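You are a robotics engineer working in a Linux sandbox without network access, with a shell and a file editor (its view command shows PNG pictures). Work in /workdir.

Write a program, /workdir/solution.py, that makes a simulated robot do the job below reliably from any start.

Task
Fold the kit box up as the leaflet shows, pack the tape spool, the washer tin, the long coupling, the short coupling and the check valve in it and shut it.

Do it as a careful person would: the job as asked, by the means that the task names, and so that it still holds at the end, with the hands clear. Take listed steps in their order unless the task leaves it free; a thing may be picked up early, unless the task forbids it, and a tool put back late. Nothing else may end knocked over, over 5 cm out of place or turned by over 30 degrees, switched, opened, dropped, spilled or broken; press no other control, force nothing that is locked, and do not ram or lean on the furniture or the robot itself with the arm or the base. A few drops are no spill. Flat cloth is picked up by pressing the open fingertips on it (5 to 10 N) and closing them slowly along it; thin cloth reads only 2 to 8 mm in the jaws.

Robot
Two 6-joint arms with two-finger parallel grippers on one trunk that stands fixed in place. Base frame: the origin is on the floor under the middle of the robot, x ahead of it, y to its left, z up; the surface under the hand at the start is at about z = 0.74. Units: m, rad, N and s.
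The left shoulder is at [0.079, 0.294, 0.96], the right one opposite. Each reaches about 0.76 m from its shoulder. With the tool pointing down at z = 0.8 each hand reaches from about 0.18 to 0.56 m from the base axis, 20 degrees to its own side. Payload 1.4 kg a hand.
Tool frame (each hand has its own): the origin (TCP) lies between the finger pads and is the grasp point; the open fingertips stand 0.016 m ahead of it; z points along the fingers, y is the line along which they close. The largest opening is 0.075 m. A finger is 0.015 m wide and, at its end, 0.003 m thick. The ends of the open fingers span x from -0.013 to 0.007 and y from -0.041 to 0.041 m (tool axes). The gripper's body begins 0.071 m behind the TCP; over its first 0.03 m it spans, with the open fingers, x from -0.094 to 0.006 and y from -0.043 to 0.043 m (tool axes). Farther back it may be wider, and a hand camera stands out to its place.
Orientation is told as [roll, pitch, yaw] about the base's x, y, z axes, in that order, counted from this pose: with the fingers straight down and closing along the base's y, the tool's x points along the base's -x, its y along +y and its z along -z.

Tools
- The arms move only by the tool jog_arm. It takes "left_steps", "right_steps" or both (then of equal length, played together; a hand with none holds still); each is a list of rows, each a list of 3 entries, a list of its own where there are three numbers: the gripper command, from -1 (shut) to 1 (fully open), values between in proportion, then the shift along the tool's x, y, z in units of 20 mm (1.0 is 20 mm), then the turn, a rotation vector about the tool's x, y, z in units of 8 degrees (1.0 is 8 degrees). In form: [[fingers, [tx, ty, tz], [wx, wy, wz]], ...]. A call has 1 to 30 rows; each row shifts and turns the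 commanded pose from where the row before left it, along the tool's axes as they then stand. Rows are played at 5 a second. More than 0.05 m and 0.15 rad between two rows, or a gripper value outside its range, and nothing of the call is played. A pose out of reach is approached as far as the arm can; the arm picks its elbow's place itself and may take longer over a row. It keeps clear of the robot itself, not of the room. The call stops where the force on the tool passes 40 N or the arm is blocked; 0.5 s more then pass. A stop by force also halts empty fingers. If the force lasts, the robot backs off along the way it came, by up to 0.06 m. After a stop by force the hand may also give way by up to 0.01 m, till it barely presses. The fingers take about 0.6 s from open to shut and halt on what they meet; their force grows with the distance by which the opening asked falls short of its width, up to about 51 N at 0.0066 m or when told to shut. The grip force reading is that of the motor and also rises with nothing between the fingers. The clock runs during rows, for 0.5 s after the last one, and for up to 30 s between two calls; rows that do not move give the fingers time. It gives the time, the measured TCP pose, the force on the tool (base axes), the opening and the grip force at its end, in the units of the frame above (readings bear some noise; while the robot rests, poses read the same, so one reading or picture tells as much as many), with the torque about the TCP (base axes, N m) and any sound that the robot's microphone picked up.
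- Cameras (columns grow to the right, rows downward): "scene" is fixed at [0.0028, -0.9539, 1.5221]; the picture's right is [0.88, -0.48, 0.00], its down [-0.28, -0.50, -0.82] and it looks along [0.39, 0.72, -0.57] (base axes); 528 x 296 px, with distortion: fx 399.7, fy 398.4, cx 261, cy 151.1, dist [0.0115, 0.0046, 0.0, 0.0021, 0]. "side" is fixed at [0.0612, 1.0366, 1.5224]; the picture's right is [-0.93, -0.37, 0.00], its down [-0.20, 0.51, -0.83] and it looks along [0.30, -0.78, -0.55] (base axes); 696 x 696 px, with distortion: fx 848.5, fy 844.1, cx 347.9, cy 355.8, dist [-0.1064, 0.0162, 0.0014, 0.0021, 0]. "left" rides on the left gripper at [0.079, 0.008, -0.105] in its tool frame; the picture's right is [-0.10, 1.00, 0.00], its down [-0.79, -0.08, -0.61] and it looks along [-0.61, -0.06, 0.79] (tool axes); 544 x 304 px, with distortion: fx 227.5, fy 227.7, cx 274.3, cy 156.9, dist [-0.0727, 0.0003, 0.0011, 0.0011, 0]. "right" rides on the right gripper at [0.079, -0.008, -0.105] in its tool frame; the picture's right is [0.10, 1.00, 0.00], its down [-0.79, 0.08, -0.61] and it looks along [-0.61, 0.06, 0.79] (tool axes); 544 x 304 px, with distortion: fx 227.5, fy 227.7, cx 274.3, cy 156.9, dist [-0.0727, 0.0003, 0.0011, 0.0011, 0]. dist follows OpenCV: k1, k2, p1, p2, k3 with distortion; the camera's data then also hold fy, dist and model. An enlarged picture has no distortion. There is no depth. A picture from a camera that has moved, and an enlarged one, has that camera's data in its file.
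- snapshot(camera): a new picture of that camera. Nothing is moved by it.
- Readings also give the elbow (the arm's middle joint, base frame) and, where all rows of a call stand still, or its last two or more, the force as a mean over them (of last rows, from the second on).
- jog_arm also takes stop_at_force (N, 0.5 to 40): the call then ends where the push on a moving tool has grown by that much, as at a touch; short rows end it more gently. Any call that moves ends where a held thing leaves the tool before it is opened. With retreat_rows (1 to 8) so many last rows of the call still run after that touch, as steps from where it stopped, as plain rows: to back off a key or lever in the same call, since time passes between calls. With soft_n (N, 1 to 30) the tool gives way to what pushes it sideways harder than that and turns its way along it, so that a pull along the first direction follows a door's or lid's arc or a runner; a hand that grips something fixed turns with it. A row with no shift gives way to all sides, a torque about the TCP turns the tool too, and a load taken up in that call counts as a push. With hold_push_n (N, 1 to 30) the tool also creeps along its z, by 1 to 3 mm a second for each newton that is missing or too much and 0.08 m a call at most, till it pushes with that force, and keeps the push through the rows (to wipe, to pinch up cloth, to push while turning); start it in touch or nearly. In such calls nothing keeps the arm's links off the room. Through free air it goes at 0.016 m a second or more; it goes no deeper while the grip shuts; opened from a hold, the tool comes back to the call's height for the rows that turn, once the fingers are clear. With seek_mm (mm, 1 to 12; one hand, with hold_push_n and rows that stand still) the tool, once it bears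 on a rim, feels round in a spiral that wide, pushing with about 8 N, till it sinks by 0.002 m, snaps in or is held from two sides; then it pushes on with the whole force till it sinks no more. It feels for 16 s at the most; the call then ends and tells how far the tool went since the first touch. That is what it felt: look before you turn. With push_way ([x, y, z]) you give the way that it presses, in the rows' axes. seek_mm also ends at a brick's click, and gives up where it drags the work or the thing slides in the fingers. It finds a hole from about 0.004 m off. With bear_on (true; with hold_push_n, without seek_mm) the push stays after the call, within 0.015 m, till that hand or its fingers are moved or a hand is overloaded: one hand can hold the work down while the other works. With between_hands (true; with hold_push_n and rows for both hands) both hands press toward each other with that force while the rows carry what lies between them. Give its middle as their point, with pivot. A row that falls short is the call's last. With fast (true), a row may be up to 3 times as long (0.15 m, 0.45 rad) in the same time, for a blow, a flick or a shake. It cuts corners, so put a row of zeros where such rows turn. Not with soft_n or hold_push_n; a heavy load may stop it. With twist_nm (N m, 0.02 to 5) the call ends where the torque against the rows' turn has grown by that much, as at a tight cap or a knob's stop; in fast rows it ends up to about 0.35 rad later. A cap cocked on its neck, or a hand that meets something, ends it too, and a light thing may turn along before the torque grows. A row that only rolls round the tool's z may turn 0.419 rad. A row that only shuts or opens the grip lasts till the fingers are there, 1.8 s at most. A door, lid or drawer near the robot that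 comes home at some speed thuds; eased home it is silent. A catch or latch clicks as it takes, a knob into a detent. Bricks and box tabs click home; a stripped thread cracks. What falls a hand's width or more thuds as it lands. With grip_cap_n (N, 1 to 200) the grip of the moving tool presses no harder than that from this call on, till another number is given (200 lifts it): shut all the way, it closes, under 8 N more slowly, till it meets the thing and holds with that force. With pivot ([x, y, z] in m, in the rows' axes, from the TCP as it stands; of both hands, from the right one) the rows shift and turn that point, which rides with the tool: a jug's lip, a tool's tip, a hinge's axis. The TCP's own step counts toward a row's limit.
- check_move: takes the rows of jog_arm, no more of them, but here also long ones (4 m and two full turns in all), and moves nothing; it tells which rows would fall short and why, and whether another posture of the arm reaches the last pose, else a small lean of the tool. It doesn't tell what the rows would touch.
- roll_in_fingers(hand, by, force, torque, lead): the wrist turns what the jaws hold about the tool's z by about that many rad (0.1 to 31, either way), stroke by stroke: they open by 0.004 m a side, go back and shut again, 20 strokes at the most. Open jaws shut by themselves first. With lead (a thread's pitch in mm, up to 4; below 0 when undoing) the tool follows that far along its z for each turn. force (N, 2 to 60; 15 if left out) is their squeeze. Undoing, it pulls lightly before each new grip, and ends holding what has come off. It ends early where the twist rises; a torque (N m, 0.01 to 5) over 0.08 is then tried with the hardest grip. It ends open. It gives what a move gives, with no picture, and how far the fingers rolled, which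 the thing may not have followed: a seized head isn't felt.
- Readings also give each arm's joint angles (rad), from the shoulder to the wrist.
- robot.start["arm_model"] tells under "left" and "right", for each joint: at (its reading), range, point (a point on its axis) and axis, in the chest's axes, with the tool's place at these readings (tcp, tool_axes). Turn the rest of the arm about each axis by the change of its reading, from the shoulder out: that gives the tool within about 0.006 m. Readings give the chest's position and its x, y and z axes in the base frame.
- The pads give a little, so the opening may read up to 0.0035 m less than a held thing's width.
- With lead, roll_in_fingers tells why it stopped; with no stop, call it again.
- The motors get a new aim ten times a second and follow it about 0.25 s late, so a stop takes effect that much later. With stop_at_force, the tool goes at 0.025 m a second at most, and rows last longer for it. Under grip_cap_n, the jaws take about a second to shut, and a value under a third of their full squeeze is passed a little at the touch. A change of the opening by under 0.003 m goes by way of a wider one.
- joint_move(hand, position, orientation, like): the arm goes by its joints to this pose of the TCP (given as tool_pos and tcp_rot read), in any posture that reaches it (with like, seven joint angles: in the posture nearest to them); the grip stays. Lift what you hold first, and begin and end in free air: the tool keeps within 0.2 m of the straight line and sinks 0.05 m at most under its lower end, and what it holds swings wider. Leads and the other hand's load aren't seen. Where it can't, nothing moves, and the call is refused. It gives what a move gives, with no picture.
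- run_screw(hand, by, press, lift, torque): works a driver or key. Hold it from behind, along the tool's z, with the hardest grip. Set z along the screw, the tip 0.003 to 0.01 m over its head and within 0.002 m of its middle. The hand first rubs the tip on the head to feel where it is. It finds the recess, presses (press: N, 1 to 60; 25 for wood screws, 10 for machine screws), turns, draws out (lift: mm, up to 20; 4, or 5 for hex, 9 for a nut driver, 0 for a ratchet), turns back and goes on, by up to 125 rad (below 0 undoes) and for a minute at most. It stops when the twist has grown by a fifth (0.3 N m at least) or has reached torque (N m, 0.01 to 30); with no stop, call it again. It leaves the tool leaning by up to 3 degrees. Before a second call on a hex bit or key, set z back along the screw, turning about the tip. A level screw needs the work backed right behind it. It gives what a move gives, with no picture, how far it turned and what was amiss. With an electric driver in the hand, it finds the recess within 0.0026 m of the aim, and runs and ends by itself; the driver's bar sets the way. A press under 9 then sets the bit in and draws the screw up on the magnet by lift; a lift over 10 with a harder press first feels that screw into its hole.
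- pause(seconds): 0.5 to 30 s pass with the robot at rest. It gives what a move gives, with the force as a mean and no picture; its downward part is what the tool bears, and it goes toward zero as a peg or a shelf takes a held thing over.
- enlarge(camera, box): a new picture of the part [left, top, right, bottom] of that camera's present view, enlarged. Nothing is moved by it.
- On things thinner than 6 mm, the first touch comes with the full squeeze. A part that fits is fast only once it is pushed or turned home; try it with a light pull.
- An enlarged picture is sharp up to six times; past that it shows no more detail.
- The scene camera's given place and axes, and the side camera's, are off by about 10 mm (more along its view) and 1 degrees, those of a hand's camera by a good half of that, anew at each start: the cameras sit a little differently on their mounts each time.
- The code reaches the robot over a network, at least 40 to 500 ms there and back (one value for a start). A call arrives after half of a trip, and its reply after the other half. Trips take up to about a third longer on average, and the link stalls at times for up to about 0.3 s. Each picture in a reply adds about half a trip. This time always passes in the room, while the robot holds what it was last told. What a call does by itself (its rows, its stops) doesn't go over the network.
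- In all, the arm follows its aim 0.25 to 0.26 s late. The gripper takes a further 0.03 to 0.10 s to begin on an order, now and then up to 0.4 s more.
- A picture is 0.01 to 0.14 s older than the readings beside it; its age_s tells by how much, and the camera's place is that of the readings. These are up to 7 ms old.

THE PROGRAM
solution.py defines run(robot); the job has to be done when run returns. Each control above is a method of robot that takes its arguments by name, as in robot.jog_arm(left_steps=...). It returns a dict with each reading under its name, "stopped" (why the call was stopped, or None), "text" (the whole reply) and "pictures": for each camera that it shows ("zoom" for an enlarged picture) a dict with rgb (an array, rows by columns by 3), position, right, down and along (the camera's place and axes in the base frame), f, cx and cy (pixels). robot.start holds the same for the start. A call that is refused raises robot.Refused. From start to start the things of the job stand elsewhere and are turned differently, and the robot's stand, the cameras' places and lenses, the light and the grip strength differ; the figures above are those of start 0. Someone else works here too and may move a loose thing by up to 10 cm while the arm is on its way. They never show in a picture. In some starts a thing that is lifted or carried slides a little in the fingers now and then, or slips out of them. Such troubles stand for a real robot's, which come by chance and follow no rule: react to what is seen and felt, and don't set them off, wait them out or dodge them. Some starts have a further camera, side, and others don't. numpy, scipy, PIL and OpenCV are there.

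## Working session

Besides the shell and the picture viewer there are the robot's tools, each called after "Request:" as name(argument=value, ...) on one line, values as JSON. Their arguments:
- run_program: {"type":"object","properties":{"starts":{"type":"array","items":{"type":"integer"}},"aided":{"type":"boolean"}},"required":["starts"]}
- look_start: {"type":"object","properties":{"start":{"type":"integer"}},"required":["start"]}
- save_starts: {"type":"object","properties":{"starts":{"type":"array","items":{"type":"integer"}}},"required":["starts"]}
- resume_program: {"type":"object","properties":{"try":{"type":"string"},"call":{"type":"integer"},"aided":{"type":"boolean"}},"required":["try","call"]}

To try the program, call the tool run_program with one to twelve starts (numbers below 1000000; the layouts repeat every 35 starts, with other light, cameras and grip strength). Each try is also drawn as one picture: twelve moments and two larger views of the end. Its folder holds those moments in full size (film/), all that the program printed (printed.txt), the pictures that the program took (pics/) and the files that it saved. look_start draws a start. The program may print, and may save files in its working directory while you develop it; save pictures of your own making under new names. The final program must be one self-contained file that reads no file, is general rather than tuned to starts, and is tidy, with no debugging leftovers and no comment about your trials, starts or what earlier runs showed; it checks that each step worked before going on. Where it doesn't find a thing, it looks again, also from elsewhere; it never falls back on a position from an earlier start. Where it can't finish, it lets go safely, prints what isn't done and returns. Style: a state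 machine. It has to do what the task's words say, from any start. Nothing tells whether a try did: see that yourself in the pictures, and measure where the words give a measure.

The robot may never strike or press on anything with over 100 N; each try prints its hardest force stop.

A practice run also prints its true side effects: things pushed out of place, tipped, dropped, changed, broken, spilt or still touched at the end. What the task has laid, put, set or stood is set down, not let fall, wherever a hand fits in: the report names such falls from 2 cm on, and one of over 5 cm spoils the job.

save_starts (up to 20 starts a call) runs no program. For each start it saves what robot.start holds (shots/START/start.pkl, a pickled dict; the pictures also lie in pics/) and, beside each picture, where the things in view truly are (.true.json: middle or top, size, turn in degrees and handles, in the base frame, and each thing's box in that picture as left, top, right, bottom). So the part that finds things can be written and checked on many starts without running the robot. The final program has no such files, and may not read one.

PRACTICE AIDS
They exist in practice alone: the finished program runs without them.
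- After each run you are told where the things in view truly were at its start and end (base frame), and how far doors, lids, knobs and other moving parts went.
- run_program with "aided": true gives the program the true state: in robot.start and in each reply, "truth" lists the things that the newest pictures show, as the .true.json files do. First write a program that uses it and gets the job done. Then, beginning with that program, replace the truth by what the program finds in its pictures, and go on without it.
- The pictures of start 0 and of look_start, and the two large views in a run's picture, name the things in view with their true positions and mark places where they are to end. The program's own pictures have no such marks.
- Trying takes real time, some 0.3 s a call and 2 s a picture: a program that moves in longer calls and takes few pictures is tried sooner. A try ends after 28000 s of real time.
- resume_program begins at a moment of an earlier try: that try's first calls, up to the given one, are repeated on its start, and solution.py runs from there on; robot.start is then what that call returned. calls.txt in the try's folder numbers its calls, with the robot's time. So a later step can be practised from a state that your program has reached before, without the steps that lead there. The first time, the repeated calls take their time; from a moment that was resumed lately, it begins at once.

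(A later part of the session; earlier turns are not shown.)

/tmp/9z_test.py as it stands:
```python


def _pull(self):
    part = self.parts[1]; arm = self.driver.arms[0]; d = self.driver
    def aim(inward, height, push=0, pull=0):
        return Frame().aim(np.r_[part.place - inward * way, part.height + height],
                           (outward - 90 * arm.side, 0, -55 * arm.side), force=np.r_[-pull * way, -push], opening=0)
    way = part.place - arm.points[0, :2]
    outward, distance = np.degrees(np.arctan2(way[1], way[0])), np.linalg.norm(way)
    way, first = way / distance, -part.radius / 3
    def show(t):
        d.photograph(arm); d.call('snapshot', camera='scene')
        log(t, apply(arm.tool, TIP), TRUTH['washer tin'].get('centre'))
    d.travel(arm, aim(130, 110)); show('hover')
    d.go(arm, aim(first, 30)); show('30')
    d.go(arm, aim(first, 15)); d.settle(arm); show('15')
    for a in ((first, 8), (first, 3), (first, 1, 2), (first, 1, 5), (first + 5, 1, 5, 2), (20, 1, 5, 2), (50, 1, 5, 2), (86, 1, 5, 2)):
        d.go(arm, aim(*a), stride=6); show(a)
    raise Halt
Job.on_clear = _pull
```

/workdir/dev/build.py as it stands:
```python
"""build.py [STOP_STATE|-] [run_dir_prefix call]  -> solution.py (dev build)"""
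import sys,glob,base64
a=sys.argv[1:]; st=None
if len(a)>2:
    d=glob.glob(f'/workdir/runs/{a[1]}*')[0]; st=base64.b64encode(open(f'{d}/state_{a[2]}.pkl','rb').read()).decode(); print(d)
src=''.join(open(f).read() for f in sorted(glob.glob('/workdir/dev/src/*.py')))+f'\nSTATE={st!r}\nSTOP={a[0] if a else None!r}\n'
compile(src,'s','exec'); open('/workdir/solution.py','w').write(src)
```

```bash
cd /workdir && sed -i '$d' dev/src/9z_test.py && cat >> dev/src/9z_test.py <<'EOF'
TRIALS = [{}, dict(lean=19, grip=13, push=24), dict(lean=19, grip=13, push=24, opening=71), dict(grip=13, push=24), dict(lean=19, grip=13, push=24, y=230, margin=7), dict(opening=71)] * 4
EOF
python dev/build.py - 070_start42 490; sed -n 420,796p dev/src/3_job.py
```

```text
/workdir/runs/070_start42

        driver, (_, sx, sy) = self.driver, name
        lean, radius, first, outward = (15, 36, -15, 5) if sx == FAR else (0, 27, 14, 20)
        if self.box.angles[name] > 20:
            first, outward = self.box.angles[name], 0
        while first < 26 and arm.leeway(aim(first, 55, outward)) < 0.03:
            first, outward = first + 3, outward + 1
        driver.travel(arm, aim(first, 55, outward, opening=72))
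        driver.go(arm, aim(first, 0, outward))
        driver.go(arm, aim(first, 0, outward / 2, opening=30), *[aim(first, opening=0)] * 4, grip=30)
        log('  ear gap', arm.gap)
        driver.go(arm, *[aim(angle) for angle in (*range(25, 146, 15), 150, 130, 110, 90, 110, 130, 150)
                         if angle > first])
        self.require_card(arm, "ear")
        driver.go(arm, *[aim(angle) for angle in range(130, 75, -10)], *[aim(80, opening=35)] * 3,
                  aim(80, 55), grip=FULL_GRIP)
        self.box.angles[name] = 78

    def roll_front_wall(self):
        """Raise the front wall, roll the inner wall over the ears and squeeze its tabs home."""
        def aim(y, z, tilt=0, opening=0, force=(0, 0), **details):
            return self.box.aim((-30, y, z), (0, 22, tilt), (3, opening / 2, TIP[2]), force=(0, *force),
                                opening=opening, **details)

        def astride(y, z, tilt=0, opening=0, force=(0, 0), **details):
            return self.box.aim((-30, y, z), (0, 22, tilt), (3, 0, TIP[2]), force=(0, *force),
                                opening=opening, **details)

        def raising(angle, tilt, push=2):
            (cos, sin), (cos_tilt, sin_tilt) = cos_sin(angle), cos_sin(tilt)
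            return aim(-HALF_Y - 106 * cos - 20 * sin_tilt - 6 * cos_tilt,
                       CARD / 2 + 106 * sin - 20 * cos_tilt + 6 * sin_tilt, tilt,
                       force=(push * (sin + cos / 2), 0.7 * push * cos))

        def rolling(angle, opening):
            cos, sin = cos_sin(angle)
            return aim(-HALF_Y + 30 * sin - 2 * cos, 53 + 30 * cos + 2 * sin, 0, opening,
                       (4.5 * cos + 1, -4.5 * sin))

        driver, arm, first = self.driver, self.front, self.box.angles["front"]
        driver.travel(arm, aim(-205, 90, -30))
        driver.go(arm, aim(-205, 60, -35), aim(-195, 22, -35), raising(first, -35, 0))
        driver.go(arm, raising(first + 8, -35), raising(45, -32), raising(60, -25), raising(75, -12),
                  raising(90, 0), stride=10)
        driver.go(arm, rolling(0, 0), rolling(30, 20), rolling(60, 55), stride=10)
        driver.go(arm, rolling(90, 60), stride=7)
        driver.clicks = 0
        driver.go(arm, *[aim(-47, 38, 0, 60, (1.5, -8))] * 2, *[aim(-47, 36, 0, 38, (1.5, -8))] * 2, stride=7)
        driver.go(arm, *[aim(-52, 14, 0, 28, (2, -9))] * 3, stride=7)
        for height, grip in ((14, 20), (29, 30), (22, 30), (29, 30)):
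            driver.go(arm, *[astride(-73, 14, force=(2, -2))] * 6, stride=7, grip=FULL_GRIP)
            log('  squeezed', arm.gap, driver.clicks, self.felt(arm))
            if height > 14:
                driver.go(arm, *[astride(-72, 14, 0, 12, (2, 0))] * 2, *[astride(-72, height, 0, 12, (2, 2))] * 2,
                          stride=7)
            driver.go(arm, *[astride(-73, height, force=(2, 0))] * 5, grip=grip)
            log('  regrip', arm.gap, self.felt(arm))
            for tilt in (6, 12, 18, 24):    # tilting the grip drags the inner wall down
                driver.go(arm, astride(-73 - 10 * cos_sin(tilt)[1], height, tilt, force=(0, -8),
                                       torque=(grip * (height - 46) / 1000, 0, 0)), twist=0.05)
                log('  seat', arm.gap, driver.clicks)
                if driver.clicks >= 2:
                    break
            driver.go(arm, astride(-73, height, force=(2, -2)), twist=0.05)
            if driver.clicks:
                break
            driver.go(arm, *[astride(-72, height, 0, 14, (2, 0))] * 2, astride(-72, 14, 0, 14, (2, -6)), stride=7)
        driver.go(arm, astride(-70, height, 0, 20), astride(-66, height, 0, 35), astride(-66, 95, 0, 35),
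                  grip=FULL_GRIP)

    def press_wall_top(self):
        def aim(height, push=0):
            return self.box.aim((0, -70, height), (80, 5), force=(0, 0, -push), opening=0)

        self.driver.travel(self.front, aim(90))
        self.driver.go(self.front, aim(60))
        self.driver.go(self.front, aim(54, 10), aim(53, 20), aim(53, 20), stride=5)
        self.driver.go(self.front, aim(54, 5), aim(56), aim(90))

    def raise_lid(self):
        """Lift the lid over the box until its flap hangs above the front wall."""
        def aim(y, z, tilt=0, force=(0, 0), **details):
            return self.box.aim((0, y, z), (0, 10, tilt), force=(0, *force), **details)

        def lifting(angle, tilt, push=1.2):
            (cos, sin), (cos_tilt, sin_tilt) = cos_sin(angle), cos_sin(tilt)
            return aim(HALF_Y + 195 * cos - 22 * sin_tilt + 8 * cos_tilt,
                       CARD / 2 + 195 * sin - 22 * cos_tilt - 8 * sin_tilt, tilt,
                       (-push * (sin + cos / 2), 0.7 * push * cos))

        def lowering(angle):
            cos, sin = cos_sin(angle)
            return aim(HALF_Y - 105 * sin + 4 * cos, 52.5 + 105 * cos + 2 * sin, min(25, angle + 5),
                       (-2 * cos, -2 * sin))

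        driver, front, rear, first = self.driver, self.front, self.rear, self.box.angles["back"]
        driver.travel(rear, aim(335, 150, 45, opening=0))
        upright = [lifting(75, 12), lifting(90, 0), lowering(0), lowering(10)]
        backing = [aim(-100, 42, -35, opening=0), aim(-83, 38, -35)]
        if self.box.lid_angle < 60:
            driver.travel(front, aim(-73, 100, opening=30))
            driver.go(front, aim(-73, 30))
            driver.go(front, *[aim(-73, 30, opening=0)] * 4, aim(-73, 30, force=(0, -10)))
            self.require_card(front, "front wall", 3)
            driver.go(rear, aim(320, 55, 50), lifting(first, 50, 0))
            driver.go(rear, lifting(first + 8, 48), lifting(45, 35), lifting(60, 25), *upright, stride=15)
            driver.go(front, aim(-73, 30), *[aim(-73, 30, opening=30)] * 3, aim(-75, 68), aim(-115, 68, -30),
                      *backing)
        else:
            driver.travel(front, aim(-125, 68, -35, opening=0))
            driver.go(front, *backing)
            driver.go(rear, lifting(50, 25, 0), *upright, stride=15)
        driver.go(rear, *map(lowering, (25, 40, 50, 62)))

    def tuck_flap(self):
        """Push the flap in behind the front wall and shut the lid.

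        The rear hand straddles the lid's crease: one finger backs the box, the other sets how
        far the lid stands open.
        """
        def at_flap(y, z, push=0, press=0, tilt=-22):
            return box.aim((0, y, z), (0, 10, tilt), flap_tip, force=(0, push, -press), opening=0)

        def at_back(y, z, tilt=34, push=0, press=0):
            return box.aim((0, y, z), (0, 10, tilt), back_tip, force=(0, -push, -press),
                           torque=(0.066 * press, 0, 0), opening=FULL_OPENING)

        def slope():
            """How steeply the lid stands open under the rear hand's upper finger."""
            _, y, z = self.felt(rear, np.multiply(back_tip, (1, -1, 1))) - self.felt(rear, back_tip) * (0, 1, 0)
            return np.degrees(np.arctan2(z - 55.4, -y - 3))

        def depth():
            """How far the front fingertips are inside the front wall's inner face."""
            return self.felt(front, flap_tip)[1] - self.felt(rear, back_tip)[1] + 148

        driver, box, front, rear = self.driver, self.box, self.front, self.rear
        flap_tip, back_tip = (TIP[0], 3, TIP[2]), (TIP[0], FULL_OPENING / 2, TIP[2])
        driver.go(front, at_flap(-118, 46, tilt=-32), at_flap(-123, 128, tilt=-32), at_flap(-62, 132, tilt=-32))
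        driver.go(front, at_flap(-62, 114, tilt=-32), at_flap(-66, 100, 0.3, 1, -32), stride=8)
        driver.go(rear, box.aim((0, 0, 135), (0, 10, 25)), at_back(95, 110), at_back(92, 60), at_back(88, 40))
        driver.settle(rear)
        driver.go(rear, at_back(82, 40, press=1))
        driver.go(front, at_flap(-62, 114), at_flap(-64, 135), at_flap(-120, 125))
        for extra in (3, 6, 9):
            driver.move({front: [at_flap(-112, 68 + 2 * extra)], rear: [at_back(82, 40, 34 + extra, press=1)]})
            driver.settle(front)
            log('  before tuck', slope(), self.felt(front, flap_tip), self.felt(rear, back_tip))
            driver.photograph(front)  # DEV
            for y, z, push in ((-90, 67, 0.5), (-82, 63, 1.5), (-72, 61, 2.5), (-64, 61, 3), (-58, 61, 3.5),
                               (-56, 61, 4.5), (-56, 61, 5.5)):
                driver.move({front: [at_flap(y, z + extra, push)], rear: [at_back(81, 40, 34 + extra, push, 2)]}, 6)
                log('  tuck', round(slope()), round(depth()), self.felt(front, flap_tip).round(), self.felt(rear, back_tip).round())
                if depth() > 7:
                    break
            if depth() > 4:
                break
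        else:
            raise Setback("the flap won't go in")
        driver.photograph(front)  # DEV
        y, push = min(y, -59), min(push, 4)
        for share in np.arange(1, 10) / 5:
            height, tilt = 40 - 10 * min(share, 1), 34 - 14 * min(share, 1)
            driver.move({front: [at_flap(y, 56 - 6 * share, push, 1)],
                         rear: [at_back(81, height, tilt, push, 2 + 7.5 * share)]}, 6, 0.03)
            log('  down', round(slope()), round(depth()), self.felt(front, flap_tip).round(), self.felt(rear, back_tip).round())
            if slope() < 8:
                break
        if slope() > 18:
            raise Setback("the lid won't go down")
        driver.photograph(front)  # DEV
        driver.move({front: [at_flap(-72, 62)], rear: [at_back(83, height, tilt, 0, 4)]}, 6)
        driver.go(front, at_flap(-88, 68), at_flap(-80, 105), at_flap(-52, 100), at_flap(-52, 85))
        driver.move({front: [at_flap(-54, 54, 0, 6)], rear: [at_back(95, 70)]}, 10)
        driver.go(front, at_flap(-54, 54, 0, 9), stride=10)
        log('  pressed', self.felt(front, flap_tip))
        driver.go(front, at_flap(-54, 56), at_flap(-54, 80), at_flap(-100, 160), stride=10)
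        driver.go(rear, at_back(170, 170))


# ---------------------------------------------------------------- moving the parts

class Packer(Folder):
    """The hand movements that pick up and set down the parts."""

    def room(self, aim, opening, part):
        """How far the hand stays from the table, the raised panels and the other parts."""
        hulls = hand_hulls(opening)
        points = apply(aim.tool, np.vstack([np.linspace(first, second, 6) for hull in hulls
                                            for first, second in itertools.combinations(hull, 2)]))
        gaps = [3 * apply(aim.tool, hulls[-1])[:, 2].min()]
        for other in self.parts:
            if other is not part and other.place is not None:
                aside = np.linalg.norm(points[:, :2] - other.place, axis=1) - other.extent
                gaps.append(np.maximum(aside, points[:, 2] - other.height).min())
        edges = self.box.edges()
        gaps.append(cKDTree(points).query(edges[edges[:, 2] > 25])[0].min(initial=np.inf) - 4)
        return min(gaps)

    def choose_attitude(self, arm, part, place, opening, heading=None):
        """The best (yaw, lean) to hold the part at a place, or None if it is out of reach."""
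        outward = np.degrees(np.arctan2(*(place - arm.points[0, :2])[::-1]))
        turns = range(-100, 101, 20) if heading is None else [
            wrap(heading + turn - outward) for turn in (0, 90, 180, 270, -20, 20, 160, 200)]
        options = []
        for turn, lean in itertools.product(turns, (-5, 5, 14, 22, 30, 36, 42)):
            if place[0] > 520 and (lean < 20 or abs(turn) > 60):
                continue
            grasp = Grasp(place, part.grip_height, outward + turn, lean)
            leeway = min(arm.leeway(grasp.aim(opening=opening)), arm.leeway(grasp.hover(opening)))
            if leeway > 0.03:
                along = 0 if heading is None else abs(cos_sin(outward + turn - heading)[1])
                options.append((min(self.room(grasp.aim(), opening, part), 10) + 30 * min(leeway, 0.15)
                                - abs(turn) / 50 - abs(lean - 14) / 12 - 6 * along, grasp))
        return max(options, key=lambda option: option[0])[1] if options else None

    def pull_closer(self, arm, part):
        """Draw in a part that is too far off to grasp, with the shut fingers laid on its far rim."""
        def aim(beyond, lift, press=0):
            return Frame().aim(np.r_[part.place, part.height + lift] + beyond * way,
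                               (outward - 90 * arm.side, 0, -tilt * arm.side), (-5, 0, TIP[2]),
                               force=-press * (UP + way / 2), opening=0)

        driver, expected, way = self.driver, part.place, np.r_[part.place - arm.points[0, :2], 0]
        outward, distance = np.degrees(np.arctan2(way[1], way[0])), np.linalg.norm(way)
        way, stroke = way / distance, np.clip(distance - 625, 35, 90)
        for overlap, tilt in itertools.product((11, 6, 1, -4, -9), (46, 52, 58)):
            rim = part.extent + overlap
            if arm.leeway(aim(rim + 4, -3)) > 0.02:
                break
        else:
            part.lose()
            raise Setback(f"the {part.name} is out of reach")
        driver.travel(arm, aim(-50, 50))
        if not self.see_close(arm, part) or np.linalg.norm(part.place - expected) > 4:
            return
        driver.go(arm, aim(-20, 20), aim(rim, 14))
        driver.settle(arm)
        driver.go(arm, aim(rim, -3), aim(rim - 4, -3, 2), stride=5)
        log('  pull', tilt, rim, apply(arm.tool, TIP))
        driver.go(arm, aim(rim - stroke, -3, 2), stride=5)
        log('  pulled', apply(arm.tool, TIP))
        driver.go(arm, aim(rim - stroke, 20), aim(-stroke, 70))
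        part.place = part.place - stroke * way[:2]

    def see_close(self, arm, part):
        """Take a part's place from a close view; returns whether it was about where expected."""
        picture = self.driver.photograph(arm)
        patch = Patch(picture, part.place)
        score, place = patch.match(part, part.heading, 25) if patch.in_view else (0, None)
        log('  close-up', part.name, round(score, 2), place)
        if score < min(part.least_match, 0.5):
            part.lose()
            self.note_parts([picture], [part])
            return False
        part.place, part.sure, part.misses = place, True, []
        return True

    def approach(self, part):
        """Hover over a part with open fingers and see it from there; returns arm and grasp."""
        for _ in range(8):
            if not self.find_lost_parts():
                break
            arm = self.driver.arms[int(part.place[1] < 0)]
            self.go_home(self.driver.other(arm))
            opening = min(FULL_OPENING, 2 * part.extent + 24)
            grasp = self.choose_attitude(arm, part, part.place, opening, part.heading)
            if grasp is None:
                self.pull_closer(arm, part)
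                continue
            self.driver.travel(arm, grasp.hover(opening))
            if self.see_close(arm, part) and np.linalg.norm(part.place - grasp.place) < 10:
                grasp.place = part.place
                return arm, grasp
        if part.tries and part.misses and self.is_inside(part, part.misses[0][0], -25):
            part.place, part.packed = part.misses[0][0], True
            raise Setback(f"the {part.name} went into the box, but can't be made out there")
        raise Setback(f"the {part.name} can't be made out")

    def pick(self, arm, part, grasp):
        self.driver.go(arm, grasp.aim(part.height + 6), stride=15)
        self.driver.go(arm, grasp.aim(8), grasp.aim(3), stride=10)
        self.driver.settle(arm)
        self.driver.go(arm, grasp.aim(), *[grasp.aim(opening=0)] * 6, grip=25)
        log('  grip', part.name, arm.gap, arm.squeeze)
        if not 1.1 * part.radius < arm.gap < 2 * part.extent + 8:
            self.driver.go(arm, *[grasp.aim(opening=2 * part.extent + 20)] * 3, grasp.hover(), grip=FULL_GRIP)
            raise Setback(f"the {part.name} isn't in the fingers")

    def transfer(self, part, choose_place):
        """Pick a part up and set it down at the (x, y, z) that choose_place(part, arm) gives."""
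        driver = self.driver
        arm, source = self.approach(part)
        *place, floor = choose_place(part, arm)
        goal = self.choose_attitude(arm, part, np.array(place), 2 * part.radius + 14)
        if goal is None:
            raise Setback(f"there is no way to set the {part.name} down")
        goal.height += floor
        stages = [Grasp(source.place + share * (goal.place - source.place), source.height,
                        *(source.axes + share * (goal.axes - source.axes))) for share in np.linspace(0, 1, 13)]
        self.pick(arm, part, source)
        part.place = None
        lifts = driver.lifts([stage.aim().tool for stage in stages], arm.gap).clip(18)
        try:
            driver.go(arm, *[Aim(clear_of_trunk(stage.aim(lift).tool)) for stage, lift in zip(stages, lifts)],
                      carrying=True, stride=25)
            driver.go(arm, goal.aim(15), goal.aim(6), stride=12, carrying=True)
            driver.settle(arm)
            driver.go(arm, goal.aim(0, force=-2 * UP))
        except Setback:
            part.place = apply(arm.tool, TIP)[:2]
            raise
        part.place, part.packed = goal.place, floor > 0
        if part.heading is not None:
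            part.heading += goal.axes[0] - source.axes[0]
        driver.go(arm, *[goal.aim(opening=arm.gap + 14)] * 3, goal.aim(max(lifts[-1], 60)), grip=FULL_GRIP)

    def missing_inside(self):
        """The parts that neither hand's camera sees in the box."""
        missing = self.parts
        for arm in (self.rear, self.front):
            if missing:
                frame = Frame(self.box.x, self.box.y, 0, arm.side)
                self.go_home(self.driver.other(arm))
                self.driver.travel(arm, frame.aim((0, 0, 0), (-95, -5, -10), 125 * UP, opening=FULL_OPENING))
                picture = self.driver.photograph(arm)
                missing = [part for part in missing if not self.shows_inside(picture, part)]
        return missing

    def shows_inside(self, picture, part):
        """Whether the part's place looks more like the part than like bare card."""
        patch = Patch(picture, part.place)
        log('  inside', part.name, patch.in_view and round(patch.match(part, part.heading, 15)[0], 2))
        return patch.in_view and patch.match(part, part.heading, 15)[0] > -0.3

    def distance_to_others(self, part, place):
        return min(np.linalg.norm(other.place - place) - other.extent - part.extent
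                   for other in self.parts if other is not part)

    def parking_place(self, part, arm):
        places = [np.array([x, y * arm.side]) for y in (385, 420, 455)
                  for x in np.arange(max(300, self.table_edge + 60), 520, 20)]
        return *max(places, key=lambda place: min(self.distance_to_others(part, place), 55)
                    - np.linalg.norm(place - part.place) / 20), 0

    def packing_place(self, part, arm):
        shifts = sorted(itertools.product(range(-120, 121, 4), range(-80, 81, 4)), key=np.linalg.norm)
        for spot in np.add(shifts, part.slot):
            place = self.box.world((*spot, CARD))
            if self.is_inside(part, place[:2], 2) and self.distance_to_others(part, place[:2]) > 6:
                return place
        raise Setback(f"there is no room for the {part.name}")

    def is_inside(self, part, place, margin=0):
        return (np.abs(self.box.local((*place, 0))[:2] - (0, 2)) + part.extent + margin < (78, 58)).all()

    def is_in_the_way(self, part):
        edges = self.box.edges()
        return (not part.sure or (part.place[0] < 680 and abs(part.place[1]) < 355)
                or np.linalg.norm(edges[:, :2] - part.place, axis=1).min() < 50)


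class Grasp:
    """A place and attitude (yaw, lean) of the fingertips at a part."""

    def __init__(self, place, height, *axes):
        self.place, self.height, self.axes = place, height, np.array(axes, float)

    def aim(self, lift=0, **details):
        """The aim `lift` higher; an outstretched hand draws back as it rises."""
        back = np.array(cos_sin(self.axes[0])) * lift * np.clip(self.axes[1] - 25, 0, 15) / 30
        return Frame().aim((*(self.place - back), self.height + lift), self.axes, **details)

    def hover(self, opening=None):
        return self.aim(85, opening=opening)
```

Request:
resume_program(try="070_start42", call=490, aided=true)

```text
start 42: the program ran to its end; ended at 1798 s after 259 calls; force stops 0; side effects: none; picture: runs/072_start42/film.png
truly, at the start (base frame, m): kit box middle [0.48, -0.018, 0.741], turned -177.0 degrees; tape spool middle [0.6, 0.238, 0.748], turned 68.0 degrees; kit box inside top [0.481, -0.019, 0.743], turned -177.0 degrees; washer tin middle [0.388, 0.226, 0.75], turned 156.0 degrees; long coupling middle [0.457, -0.527, 0.761], turned 88.0 degrees; short coupling middle [0.377, -0.417, 0.754], turned -55.0 degrees; check valve middle [0.566, -0.394, 0.752], turned -9.0 degrees; kit box inner wall middle [0.471, 0.142, 0.741], turned to -0.0 degrees (shut 90.0, open 0.0); kit box right front ear middle [0.358, 0.078, 0.741], turned to -0.0 degrees (shut 90.0, open 0.0); kit box wall top middle [0.473, 0.113, 0.741], turned to -0.0 degrees (shut 90.0, open 0.0); kit box lid flap middle [0.498, -0.309, 0.741], turned to 0.0 degrees (shut 90.0, open 0.0); kit box front wall middle [0.474, 0.084, 0.741], turned to -0.0 degrees (shut 90.0, open 0.0); kit box right lid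 wing middle [0.386, -0.226, 0.741], turned to 0.0 degrees (shut 90.0, open 0.0)
truly, at the end (base frame, m): kit box middle [0.397, 0.032, 0.741], turned -178.0 degrees; tape spool middle [0.507, 0.384, 0.748], turned 84.0 degrees; kit box inside top [0.397, 0.03, 0.743], turned -178.0 degrees; washer tin middle [0.386, 0.384, 0.75], turned -176.0 degrees; long coupling middle [0.457, -0.527, 0.761], turned 88.0 degrees; short coupling middle [0.377, -0.417, 0.754], turned -55.0 degrees; check valve middle [0.566, -0.394, 0.752], turned -9.0 degrees; kit box left lid wing middle [0.512, -0.166, 0.742], turned to 0.5 degrees (shut 90.0, open 0.0); kit box lid middle [0.406, -0.167, 0.741], turned to -0.0 degrees (shut 90.0, open 0.0); kit box lid flap middle [0.41, -0.259, 0.742], turned to 0.4 degrees (shut 90.0, open 0.0); kit box left back ear middle [0.464, -0.043, 0.767], turned to 79.7 degrees (shut 90.0, open 0.0); kit box wall top middle [0.394, 0.106, 0.793], turned to 84.9 degrees (shut 90.0, open 0.0); kit box back wall middle [0.402, -0.07, 0.741], turned to -0.0 degrees (shut 90.0, open 0.0); kit box front wall middle [0.394, 0.109, 0.767], turned to 89.5 degrees (shut 90.0, open 0.0); kit box inner wall middle [0.394, 0.102, 0.768], turned to 94.3 degrees (shut 90.0, open 0.0); kit box right lid wing middle [0.302, -0.175, 0.751], turned to 30.7 degrees (shut 90.0, open 0.0)
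truly, parts that move: kit box inner wall turns from 90 (shut) to 0 (open) degrees: -0 at the start, -0 to 94.3 on the way, 94.3 at the end; kit box right front ear turns from 90 (shut) to 0 (open) degrees: -0 at the start, -0 to -0 on the way, -0 at the end; kit box wall top turns from 90 (shut) to 0 (open) degrees: -0 at the start, -0 to 84.9 on the way, 84.9 at the end; kit box lid flap turns from 90 (shut) to 0 (open) degrees: 0 at the start, 0 to 0.4 on the way, 0.4 at the end; kit box front wall turns from 90 (shut) to 0 (open) degrees: -0 at the start, -0 to 89.5 on the way, 89.5 at the end; kit box right lid wing turns from 90 (shut) to 0 (open) degrees: 0 at the start, 0 to 31.1 on the way, 30.7 at the end; kit box left side turns from 90 (shut) to 0 (open) degrees: 90.2 at the start, 90 to 90.2 on the way, 90 at the end; kit box right side turns from 90 (shut) to 0 (open) degrees: 90.2 at the start, 90.2 to 90.2 on the way, 90.2 at the end
```

```bash
cd /workdir && grep TRY runs/072_start42/printed.txt | sed 's/^.*TRY//' | sort | cut -c1-260; cat dev/src/1_motion.py | sed -n 1,487p
```

```text
"""Fold the kit box, pack the five parts in it and shut it.

Lengths are in mm, angles in degrees unless they belong to joints, forces in N.
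World axes are those of the robot's base, with z = 0 on the table top.
"""
import contextlib
import copy
import enum
import itertools
import re

import cv2
import numpy as np
from scipy.ndimage import map_coordinates
from scipy.spatial import cKDTree
from scipy.spatial.distance import cdist
from scipy.spatial.transform import Rotation

TABLE_HEIGHT = 740.0
UP = np.array([0.0, 0.0, 1.0])


class Setback(Exception):
    """A step went wrong; it may be tried again."""


class Dropped(Setback):
    """The carried part has left the fingers."""


# ---------------------------------------------------------------- geometry

def cos_sin(angle):
    return np.cos(np.radians(angle)), np.sin(np.radians(angle))


def wrap(angle):
    return (angle + 180) % 360 - 180


def rotation(vector):
    """Rotation matrix of a rotation vector in radians."""
    return cv2.Rodrigues(np.asarray(vector, float))[0]


def rotation_vector(matrix):
    return Rotation.from_matrix(matrix).as_rotvec()


def spin(axis, angle):
    return rotation(np.radians(angle) * np.asarray(axis, float))


def pose(position=(0, 0, 0), axes=np.eye(3)):
    result = np.eye(4)
    result[:3, :3] = axes
    result[:3, 3] = position
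    return result


def inverse(transform):
    axes = transform[:3, :3].T
    return pose(-axes @ transform[:3, 3], axes)


def apply(transform, points):
    return np.asarray(points, float) @ transform[:3, :3].T + transform[:3, 3]


def about(point, axis, angle):
    """A turn about the line through a point."""
    axes = spin(axis, angle)
    return pose(point - axes @ point, axes)


def nudge(six):
    """The transform of a shift (three values) and a rotation vector (three more)."""
    return pose(six[:3], rotation(six[3:]))


def difference(first, second):
    """The six values whose nudge leads from one pose to another."""
    step = inverse(first) @ second
    return np.r_[step[:3, 3], rotation_vector(step[:3, :3])]


def straight(first, second, stride, twist):
    """Poses after the first up to the second, at most stride mm and twist rad apart."""
    six = difference(first, second)
    count = int(np.ceil(max(np.linalg.norm(six[:3]) / stride, np.linalg.norm(six[3:]) / twist, 1)))
    return [first @ nudge(six * (i + 1) / count) for i in range(count)]


def from_base(position):
    return 1000 * np.asarray(position, float) - TABLE_HEIGHT * UP


def camera_pose(raw):
    axes = np.transpose([raw["right"], raw["down"], raw["along"]])
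    return pose(from_base(raw["position"]), rotation(rotation_vector(axes)))


# ---------------------------------------------------------------- the hand

TOOL_DOWN = np.diag([-1.0, 1.0, -1.0])
TIP = (-1.5, 0, 16)
FULL_OPENING = 75.0
FULL_GRIP = 200
TRUNK_FRONT = 178
TRUNK = np.array(list(itertools.product((0, 168), (-350, 350), (60, 160))), float)


def attitude(yaw, lean=0, tilt=0):
    """Tool axes. Lean moves the wrist toward the camera's side, tilt toward the tool's +y."""
    return spin(UP, yaw) @ TOOL_DOWN @ spin((1, 0, 0), tilt) @ spin((0, -1, 0), lean)


def hand_hulls(opening):
    """Convex pieces of the hand in tool axes; the camera comes last."""
    sections = [(-9, 3, 16), (-24, 7, -8), (-55, 17, -42), (-94, 23, -62), (-94, 23, -75)]
    hulls = [[(x, side * (opening / 2 + y), z) for back, thickness, z in pair
              for x in (back, 6) for y in (0, thickness)]
             for side in (1, -1) for pair in zip(sections, sections[1:])]
    for block in (((-84, 6), (-50, 50), (-90, -71)), ((-73, -15), (-29, 29), (-195, -90)),
                  ((-15, 79), (-8, 8), (-133, -112)), ((69, 102), (-20, 20), (-130, -97))):
        hulls.append(list(itertools.product(*block)))
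    return [np.array(hull, float) for hull in hulls]


def clear_of_trunk(tool):
    """The pose, shifted ahead as far as it takes to keep the hand off the robot's trunk."""
    nearest = apply(tool, np.vstack(hand_hulls(40)))[:, 0].min()
    return pose((max(0, TRUNK_FRONT + 4 - nearest), 0, 0)) @ tool


class Aim:
    """A wanted tool pose, the wrench to exert there, and the opening (None keeps it)."""

    def __init__(self, tool, wrench=np.zeros(6), opening=None):
        self.tool, self.wrench, self.opening = tool, wrench, opening


class Frame:
    """Axes on the table. With mirror -1, y is reversed and all aims come out mirrored."""

    def __init__(self, x=0.0, y=0.0, yaw=0.0, mirror=1):
        self.x, self.y, self.yaw, self.mirror = x, y, yaw, mirror

    @property
    def transform(self):
        return pose((self.x, self.y, 0), spin(UP, self.yaw) * (1, self.mirror, 1))

    def world(self, points):
        return apply(self.transform, points)

    def local(self, points):
        return apply(inverse(self.transform), points)

    def aim(self, point, axes, by=TIP, force=(0, 0, 0), force_at=None, torque=(0, 0, 0),
            opening=None):
        """Put the tool's point `by` on `point`; axes is a matrix or (yaw, lean, tilt)."""
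        own, flip = self.transform[:3, :3], np.array([1, self.mirror, 1])
        axes = own @ (attitude(*axes) if np.ndim(axes) == 1 else axes) * flip
        force = own @ force
        lever = axes @ (flip * (by if force_at is None else force_at)) / 1000
        wrench = np.r_[force, np.cross(lever, force) + self.mirror * own @ torque]
        return Aim(pose(self.world(point) - axes @ (flip * by), axes), wrench, opening)


# ---------------------------------------------------------------- the arms

JOINTS = [0, 1, 3, 4, 5, 6]
STIFFNESS = np.array([80.0, 80, 80, 10, 10, 10])                # N m per rad
FRICTION_LAG = np.array([6, 6.5, 6.5, 21, 18, 16]) / 1000       # rad
LOADED_LAG = np.array([0, 2.1, 2.3, 3, 3, 0]) / 1000            # rad per N m borne
DROOP = np.array([0, -0.42, 0, -3, 0, 0]) / 1000                # rad per N m of weight
FLEX = np.array([0, 0.5, 1, 6, 9, 0]) / 1000                    # the same, unseen by the motors
BACKLASH = np.array([2, 1.5, 0.5, 1.5, 3, 2]) / 1000            # rad
ROW_UNITS = np.repeat([20, np.radians(8)], 3)


class Arm:
    """Kinematics, calibration and command state of one soft arm."""

    def __init__(self, name, start):
        model = start["arm_model"][name]
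        chest = from_base(start["chest position"]).round()
        self.name = name
        self.side = 1 if name == "left" else -1
        self.zero = np.array(model["at"])[JOINTS]
        self.limits = np.array(model["range"])[JOINTS]
        self.points = 1000 * np.array(model["point"])[JOINTS] + chest
        self.axes = np.array(model["axis"])[JOINTS]
        self.axes /= np.linalg.norm(self.axes, axis=1)[:, None]
        self.tool_at_zero = pose(1000 * np.array(model["tcp"]) + chest,
                                 rotation(rotation_vector(np.transpose(model["tool_axes"]))))
        self.offsets = np.zeros(6)          # true minus read joint angles
        self.footing = np.eye(4)            # true place of the whole arm
        self.heading = np.zeros(6)          # the way that each joint last turned
        self.longest_lead = np.array([0.116, 0.35])     # of the command over the tool, m and rad
        self.adrift = False                 # after a stop, the command is known only roughly
        self.read(start)
        self.stated_mount = inverse(self.reported) @ camera_pose(start["pictures"][name])
        self.mount = self.stated_mount      # of the camera on the hand
        self.opening = self.gap
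        self.resume()

    def forward(self, joints):
        """Tool pose, Jacobian (m and rad) and joint points."""
        turned, shifted, axes, points = np.eye(3), np.zeros(3), [], []
        for axis, point, angle in zip(self.axes, self.points, joints - self.zero):
            axes.append(turned @ axis)
            points.append(turned @ point + shifted)
            turned = turned @ rotation(axis * angle)
            shifted = points[-1] - turned @ point
        tool = pose(shifted, turned) @ self.tool_at_zero
        axes, points = np.array(axes), np.array(points)
        return tool, np.vstack([np.cross(axes, tool[:3, 3] - points).T / 1000, axes.T]), points

    def solve(self, tool, joints=None):
        """Joint angles nearest to a tool pose, and whether they reach it."""
        if joints is None:
            wrist = apply(tool, (-44, 0, -190)) - self.points[0]
            azimuth = np.arctan2(wrist[1], wrist[0])
            yaw = np.arctan2(-tool[1, 0] - tool[0, 1], tool[1, 1] - tool[0, 0])
            roll = np.radians(wrap(np.degrees(yaw - azimuth)))
            joints = np.array([-self.side * azimuth, 0.6, 1.6, 0.8, 1.57, self.side * roll])
        for _ in range(25):
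            reached, jacobian, _ = self.forward(joints)
            miss = np.r_[(tool - reached)[:3, 3] / 1000,
                         rotation_vector(tool[:3, :3] @ reached[:3, :3].T)]
            if np.abs(miss).max() < 1e-6:
                break
            step = np.linalg.solve(jacobian.T @ jacobian + 1e-5 * np.eye(6), jacobian.T @ miss)
            joints = np.clip(joints + step / max(1, np.abs(step).max() / 0.3), *self.limits.T)
        return joints, np.abs(miss).max() < 2e-3

    def leeway(self, aim):
        """How far (rad) the joints stay from their limits; below 0 if the aim can't be taken."""
        joints, reached = self.readings_for(aim.tool)
        hand = apply(aim.tool, np.vstack(hand_hulls(aim.opening or 0)))
        if not reached or hand[hand[:, 2] < 200, 0].min(initial=np.inf) < TRUNK_FRONT:
            return -1
        return min((joints - self.limits[:, 0] - (0, 0, 0.3, 0, 0, 0)).min(),
                   (self.limits[:, 1] - joints).min())

    def weight(self, joints):
        """Torque of gravity on each joint."""
        tool, jacobian, points = self.forward(joints)
        masses = [0, 1.4, 1.0, 0.45, 0.4, 0.7]
        centres = np.vstack([(points[:4] + points[1:5]) / 2, points[5], apply(tool, (-40, 0, -95))])
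        moments = [masses[i:] @ (centres[i:] - points[i]) for i in range(6)]
        return (jacobian[3:].T * np.cross(moments, -0.00981 * UP)).sum(axis=1)

    def misreading(self, joints):
        return self.offsets + FLEX * self.weight(joints)

    def true_pose(self, joints):
        """Where the tool truly is when the motors read these angles."""
        return self.footing @ self.forward(joints + self.misreading(joints))[0]

    def readings_for(self, tool, near=None):
        """The readings at which the tool truly has a pose, and whether it can."""
        tool = inverse(self.footing) @ tool
        near = self.solve(tool)[0] if near is None else near
        misreading = self.misreading(near)
        joints, reached = self.solve(tool, near + misreading)
        return joints - misreading, reached

    def read(self, reply):
        """Take in the readings of a reply."""
        turned = Rotation.from_euler("xyz", reply[self.name + "_tcp_rot"]).as_matrix()
        self.joints = np.array(reply[self.name + "_joint angles"])[JOINTS]
        self.report(pose(from_base(reply[self.name + "_tool_pos"]), turned @ TOOL_DOWN))
        self.gap = 1000 * reply[self.name + "_opening"]
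        self.squeeze = reply[self.name + "_gripper_force"]

    def report(self, reported):
        """Work out the true tool pose from the one that the motors report."""
        self.reported = reported
        self.joints = self.solve(reported, self.joints)[0] - BACKLASH * self.heading
        self.tool = self.true_pose(self.joints)

    def resume(self):
        """Go on from the measured pose, as the controller does after a stop."""
        self.command = self.reported
        self.relax()

    def relax(self):
        """Want nothing more than to stay where the arm has got to."""
        self.wanted, self.wrench, self.trim = self.joints, np.zeros(6), np.zeros(6)

    @property
    def target(self):
        """The true pose that was last aimed at."""
        return self.true_pose(self.wanted)

    def lead(self, joints, wrench):
        """How far the command must lead the joints to beat friction and exert a wrench."""
        jacobian, weight = self.forward(joints)[1], self.weight(joints)
        torque = jacobian.T @ wrench
        give = np.linalg.norm((jacobian @ (torque / STIFFNESS)).reshape(2, 3), axis=1)
        torque /= max(1, *give / self.longest_lead)
        lag = FRICTION_LAG + LOADED_LAG * np.abs(weight - torque)
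        return (lag + BACKLASH) * self.heading + self.trim + DROOP * weight + torque / STIFFNESS

    def steer(self, way, least):
        """Note which joints are to turn by more than `least`, and which way."""
        heading = np.where(np.abs(way) > least, np.sign(way), self.heading)
        self.trim, self.heading = self.trim * (heading == self.heading), heading

    def plan(self, aims, stride, twist):
        """Commands (pose, opening), one a row, that take the tool through the aims."""
        rows, command = [], self.command
        for aim in aims:
            path = straight(self.target, aim.tool, stride, twist)
            if aim.opening is not None:
                self.opening = aim.opening
            for tool, wrench in zip(path, np.linspace(self.wrench, aim.wrench, len(path) + 1)[1:]):
                joints, reached = self.readings_for(tool, self.wanted)
                if not reached:
                    raise Setback(f"the {self.name} hand can't reach {tool[:3, 3].round()}")
                self.steer(joints - self.wanted, 3e-4)
                stops = [(joints, wrench)] if rows else [(self.wanted, self.wrench), (joints, wrench)]
                for self.wanted, self.wrench in stops:
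                    ahead = self.forward(np.clip(self.wanted + self.lead(self.wanted, self.wrench),
                                                 *(self.limits + (0.025, -0.025)).T))[0]
                    rows += [(step, self.opening) for step in straight(command, ahead, 45, 0.14)]
                    command = ahead
        return rows + rows[-1:]


class Driver:
    """Plays planned moves on the robot and keeps both arms' readings current."""

    def __init__(self, robot, obstacles):
        self.robot = robot
        self.obstacles = obstacles          # gives points on all that stands on the table
        self.arms = [Arm(name, robot.start) for name in ("left", "right")]
        self.clicks = 0

    def other(self, arm):
        return self.arms[arm is self.arms[0]]

    def call(self, control, **arguments):
        try:
            reply = getattr(self.robot, control)(**arguments)
        except self.robot.Refused as refusal:
            raise Setback(f"{control} was refused: {refusal}") from None
        self.clicks += sum(line.count("click") for line in reply["text"].split("\n")
                           if "heard" in line)
        return reply

    def move(self, ways, stride=20, twist=None, grip=None, carrying=False):
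        """Take each arm through its list of aims; stride and twist are per row."""
        twist = twist or min(0.1, stride / 125)
        before = {arm: dict(vars(arm)) for arm in ways}
        try:
            plans = {arm: arm.plan(aims, stride, twist) for arm, aims in ways.items()}
        except Setback:
            for arm in ways:
                vars(arm).update(before[arm])
            raise
        stops = 0
        while any(plans.values()):
            count = min(30, max(map(len, plans.values())))
            row = self.play(plans, count, grip)
            if row is None:
                plans = {arm: rows[count:] or rows[:0] for arm, rows in plans.items()}
                continue
            stops += 1
            if carrying or stops > 3:
                for arm in self.arms:
                    arm.resume()
                raise (Dropped if carrying else Setback)("a move was stopped")
            plans = self.rejoin(plans, row)

    def play(self, plans, count, grip):
        """Play the first rows of the plans; returns the row of a stop, or None.

        The rows are rounded here, so that the command is tracked just as the controller sums it.
        """
        arguments = {} if grip is None else {"grip_cap_n": grip}
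        commands = {arm: [arm.command] for arm in plans}
        for arm, rows in plans.items():
            steps = []
            for command, opening in (rows + (rows[-1:] or [(arm.command, arm.opening)]) * count)[:count]:
                six = (difference(commands[arm][-1], command) / ROW_UNITS).round(2)
                commands[arm].append(commands[arm][-1] @ nudge(six * ROW_UNITS))
                steps.append([float(np.clip(2 * opening / FULL_OPENING - 1, -1, 1)),
                              *six.reshape(2, 3).tolist()])
            arguments[arm.name + "_steps"] = steps
        reply = self.call("jog_arm", **arguments)
        for arm in self.arms:
            arm.read(reply)
        if reply["stopped"]:
            stop = re.search(r"stopped in row (\d+)", reply["text"])
            for arm in self.arms:
                arm.adrift = True
            for arm in plans:
                arm.command = commands[arm][-1]
                if "blocked" in reply["stopped"]:
                    arm.longest_lead = 0.98 * arm.longest_lead
            return int(stop[1]) if stop else count
        short = re.search(r"out of reach.*?row (\d+)", reply["text"])
        for arm in plans:
            arm.command = commands[arm][int(short[1]) if short else -1]
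            arm.adrift |= bool(short)
        if short:
            raise Setback("a move fell short")
        return None

    def anchor(self, arm):
        """In free air, give the controller an uncertain command anew, as an absolute pose."""
        if not arm.adrift:
            return
        arm.adrift = False
        reply = self.call(
            "joint_move", hand=arm.name, like=np.insert(arm.joints, 2, 0).tolist(),
            position=((arm.command[:3, 3] + TABLE_HEIGHT * UP) / 1000).tolist(),
            orientation=Rotation.from_matrix(arm.command[:3, :3] @ TOOL_DOWN).as_euler("xyz").tolist())
        arm.read(reply)

    def rejoin(self, plans, row):
        """A stop slackens both arms: plans that lead back to their commands and go on."""
        rests, joins = {}, {}
        for arm in self.arms:
            rows = plans.get(arm) or [(arm.command, arm.opening)]
            rests[arm] = rows[min(row, len(rows) - 1):]
            arm.command = arm.reported
            joins[arm] = straight(arm.command, rests[arm][0][0], 30, 0.1)
        count = max(map(len, joins.values()))
        return {arm: [(command, rests[arm][0][1]) for command in
                      [arm.command] * (count - len(joins[arm])) + joins[arm]] + rests[arm]
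                for arm in self.arms}

    def go(self, arm, *aims, **manner):
        self.move({arm: aims}, **manner)

    def settle(self, arm):
        """In free air, adjust the command until the fingertips are where they were sent."""
        for attempt in range(7):
            if np.linalg.norm(apply(arm.tool, TIP) - apply(arm.target, TIP)) < 1.8 + 0.3 * attempt:
                return
            miss = arm.wanted - arm.joints
            miss *= np.abs(miss) > np.array([2, 2, 2, 4, 5, 10]) / 1000
            reversing = miss * arm.heading < 0      # these would overshoot, so they start gently
            arm.steer(miss, 0)
            arm.trim = arm.trim + np.where(reversing, -0.005 * arm.heading, np.clip(0.8 * miss, -0.012, 0.012))
            self.go(arm, Aim(arm.target))

    def lifts(self, tools, opening):
        """How far to raise each pose of a path so that it clears all obstacles in one arch."""
        points, corners, lifts = self.obstacles(), np.vstack(hand_hulls(opening)), []
        for hand in (apply(tool, corners) for tool in tools):
            beside = cdist(hand[:, :2], points[:, :2]) < 48
            lifts.append((points[:, 2] + 22 - hand[:, 2:])[beside].max(initial=0))
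        return np.minimum(np.maximum.accumulate(lifts), np.maximum.accumulate(lifts[::-1])[::-1])

    def travel(self, arm, aim):
        """Swing through free air by way of the joints, no lower than the lower end."""
        last, reached = arm.readings_for(aim.tool)
        if not reached:
            raise Setback(f"the {arm.name} hand can't reach {aim.tool[:3, 3].round()}")
        swing = last - arm.wanted
        if np.abs(swing).max() < 0.01 and aim.opening == arm.opening:
            return
        rows = max(np.abs(swing).max() / 0.09, np.linalg.norm((aim.tool - arm.target)[:3, 3]) / 28)
        tools = np.array([clear_of_trunk(arm.true_pose(arm.wanted + swing * (1 - np.cos(phase)) / 2))
                          for phase in np.linspace(0, np.pi, int(rows) + 3)[1:-1]])
        tools[:, 2, 3] = tools[:, 2, 3].clip(min(arm.target[2, 3], aim.tool[2, 3]))
        tools[:, 2, 3] += self.lifts(tools, arm.opening if aim.opening is None else aim.opening)
        self.move({arm: [Aim(tool, opening=aim.opening) for tool in tools] + [aim]}, 45, 0.14, FULL_GRIP)

    def photograph(self, arm):
        """A picture from the arm's hand camera."""
        raw = self.call("snapshot", camera=arm.name)["pictures"][arm.name]
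        arm.report(camera_pose(raw) @ inverse(arm.stated_mount))
        other = self.other(arm)
        links = other.forward(other.joints)[2]
        cube = np.array(list(itertools.product((-38, 38), repeat=3)))
        blockers = ([apply(arm.tool, hull) for hull in hand_hulls(arm.gap)[:-3]]
                    + [apply(other.tool, hull) for hull in hand_hulls(other.gap)]
                    + [np.vstack([links[i] + cube, links[i + 1] + cube]) for i in (2, 3, 4)]
                    + [TRUNK])
        return Picture(raw, arm.tool @ arm.mount, blockers)
```

```bash
cd /workdir && ls runs/072_start42 | head -20; head -c 1500 runs/072_start42/printed.txt; cat dev/src/9_dev.py
```

```text
calls.txt
film
film.png
log.txt
pics
printed.txt
rec.pkl
solution.py
state_490.pkl


# ======================= development harness (not in the final file)
import pickle, base64, io, time, traceback, builtins
np.set_printoptions(precision=1, suppress=True, linewidth=200, legacy='1.25')
LOGF = open('log.txt', 'w')
def log(*a): builtins.print(*a, file=LOGF, flush=True)
def print(*a): log('PRINT', *a); builtins.print(*a)
class _P(pickle.Pickler):
    def persistent_id(s, o):
        if isinstance(o, Recorder): return 'ROBOT'
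        return o.__name__ if isinstance(o, type) and globals().get(o.__name__) is o and o.__module__ == Arm.__module__ else None
class _U(pickle.Unpickler):
    def persistent_load(s, n): return globals().get(n)
def dumps(o):
    f = io.BytesIO(); _P(f).dump(o); return f.getvalue()
def loads(b): return _U(io.BytesIO(b)).load()
REC = dict(calls=[], pics=[], fits=[]); TRUTH = {}; OLD = {}
TN = {'front': 'front wall', 'top': 'wall top', 'inner': 'inner wall', 'back': 'back wall', 'lid': 'lid', 'flap': 'lid flap'}
def tname(n, mirror):
    if n in TN: return 'kit box ' + TN[n]
    s = 'kit box ' + ('left' if n[1] * mirror < 0 else 'right')
    return s + {'side': ' side', 'wing': ' lid wing', 'ear': (' front ear' if n[-1] < 0 else ' back ear')}[n[0]]
def short(n): return n if n in TN else n[0][0].upper() + 'nf'[n[1] > 0] + ('FB'[n[2] > 0] if len(n) > 2 else '')
def true_box(tr):
    k = tr['kit box']; m = 1 if abs(k['yaw']) < 90 else -1
    b = Box(k['centre'][0] * 1000, k['centre'][1] * 1000, k['yaw'] if m > 0 else wrap(k['yaw'] + 180), m)
    b.angles = {n: tr.get(tname(n, m), {}).get('now', 0) for n in HINGES}; return b
def note_fit(pictures, box, fitting):
    REC['fits'].append(dict(pics=[p.index for p in pictures], box=box, fitting=fitting, before=copy.deepcopy(ROBOT.job.box), unsure=dict(ROBOT.job.unsure), mishaps=ROBOT.job.mishaps))
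    t = true_box(TRUTH) if 'kit box' in TRUTH else None
    log(f'  FIT#{len(REC["fits"]) - 1} {fitting:.2f} {box.x:.1f} {box.y:.1f} {box.yaw:.1f}', f'({t.x:.0f} {t.y:.0f} {t.yaw:.0f})' if t else '',
        *[f'{short(n)}={a:.0f}' + (f'({t.angles[n]:.0f})' if t else '') for n, a in box.angles.items() if len(pictures) > 1 and (a or t and abs(t.angles[n]) > 3)])
class Recorder:
    def __init__(s, robot):
        s.robot = robot; s.start = robot.start; s.Refused = robot.Refused; s.n = 0; s.job = None; s.clock = 0
        for t in robot.start.get('truth') or []: TRUTH[t['name']] = t
    def __getattr__(s, name):
        def f(**k):
            r = getattr(s.robot, name)(**k); s.n += 1; s.clock = r.get('clock', s.clock)
            for t in r.get('truth') or []: TRUTH[t['name']] = t
            x = [l for l in r['text'].split('\n') if not l.startswith(('left_', 'right_', 'chest', 'clock')) and 'allow a turn' not in l and 'stops so far' not in l]
            fr = [f for f in traceback.extract_stack() if f.name not in ('f', 'call', 'play', 'move', 'go', 'travel', 'settle', 'photograph')][-1]
            if x and name == 'jog_arm': log('   TEXT', s.n, fr.name, [l[:130] for l in x])
            if 'kit box' in TRUTH and name == 'jog_arm':
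                t = true_box(TRUTH); now = {**{short(n): a for n, a in t.angles.items()}, 'x': t.x, 'y': t.y, 'yaw': t.yaw}
                ch = {n: a for n, a in now.items() if abs(a - OLD.get(n, 0)) >= 2}; OLD.update(ch)
                for p in (s.job.parts if s.job else []):
                    if p.name in TRUTH:
                        c = 1000 * np.array(TRUTH[p.name]['centre']) - TABLE_HEIGHT * UP
                        if np.abs(c - OLD.setdefault(p.name, c)).max() > 6:
                            OLD[p.name] = c
                            log('    part', s.n, fr.name, p.name, c.round().astype(int))
                if ch: log('    .', s.n, fr.name, *[f'{n}={a:.0f}' for n, a in ch.items()])
            arms = {a.name: dict(wanted=a.wanted, heading=a.heading, wrench=a.wrench, command=a.command) for a in s.job.driver.arms} if s.job else None
            REC['calls'].append(dict(n=s.n, name=name, by=fr.name, args={a: b if name != 'jog_arm' or not a.endswith('steps') else len(b) for a, b in k.items()}, arms=arms, r={a: b for a, b in r.items() if a not in ('pictures', 'truth')}))
            return r
        return f
_init = Picture.__init__
def _rec_init(s, raw, camera, blockers):
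    _init(s, raw, camera, blockers); s.index = len(REC['pics'])
    REC['pics'].append(dict(raw={k: v for k, v in raw.items() if k != 'rgb'}, camera=camera, blockers=blockers, truth=dict(TRUTH), call=len(REC['calls']) - 1))
Picture.__init__ = _rec_init
class Halt(Exception): pass
_step = Job.step
def _rec_step(s, state):
    open(f'state_{ROBOT.n}.pkl', 'wb').write(dumps((s, state.name, ROBOT.n, TRUTH)))
    log('==', state.name, 'call', ROBOT.n, 'clock', ROBOT.clock, 'real', round(time.time() - T0))
    if state.name == STOP: raise Halt
    return _step(s, state)
Job.step = _rec_step
def run(robot):
    global ROBOT, T0
    ROBOT = Recorder(robot); T0 = time.time(); job = None
    REC['start'] = {k: v for k, v in robot.start.items() if k != 'pictures'}
    try:
        if STATE:
            job, name, ROBOT.n, tr = loads(base64.b64decode(STATE)); TRUTH.update(tr)
        else: job, name = Job(ROBOT), 'SURVEY'
        ROBOT.job = job; job.work(State[name])
    except Halt: pass
    except Exception: log(traceback.format_exc()); print('EXC')
    finally:
        log('END clock', ROBOT.clock, 'real', round(time.time() - T0)); REC['job'] = job; open('rec.pkl', 'wb').write(dumps(REC))
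```

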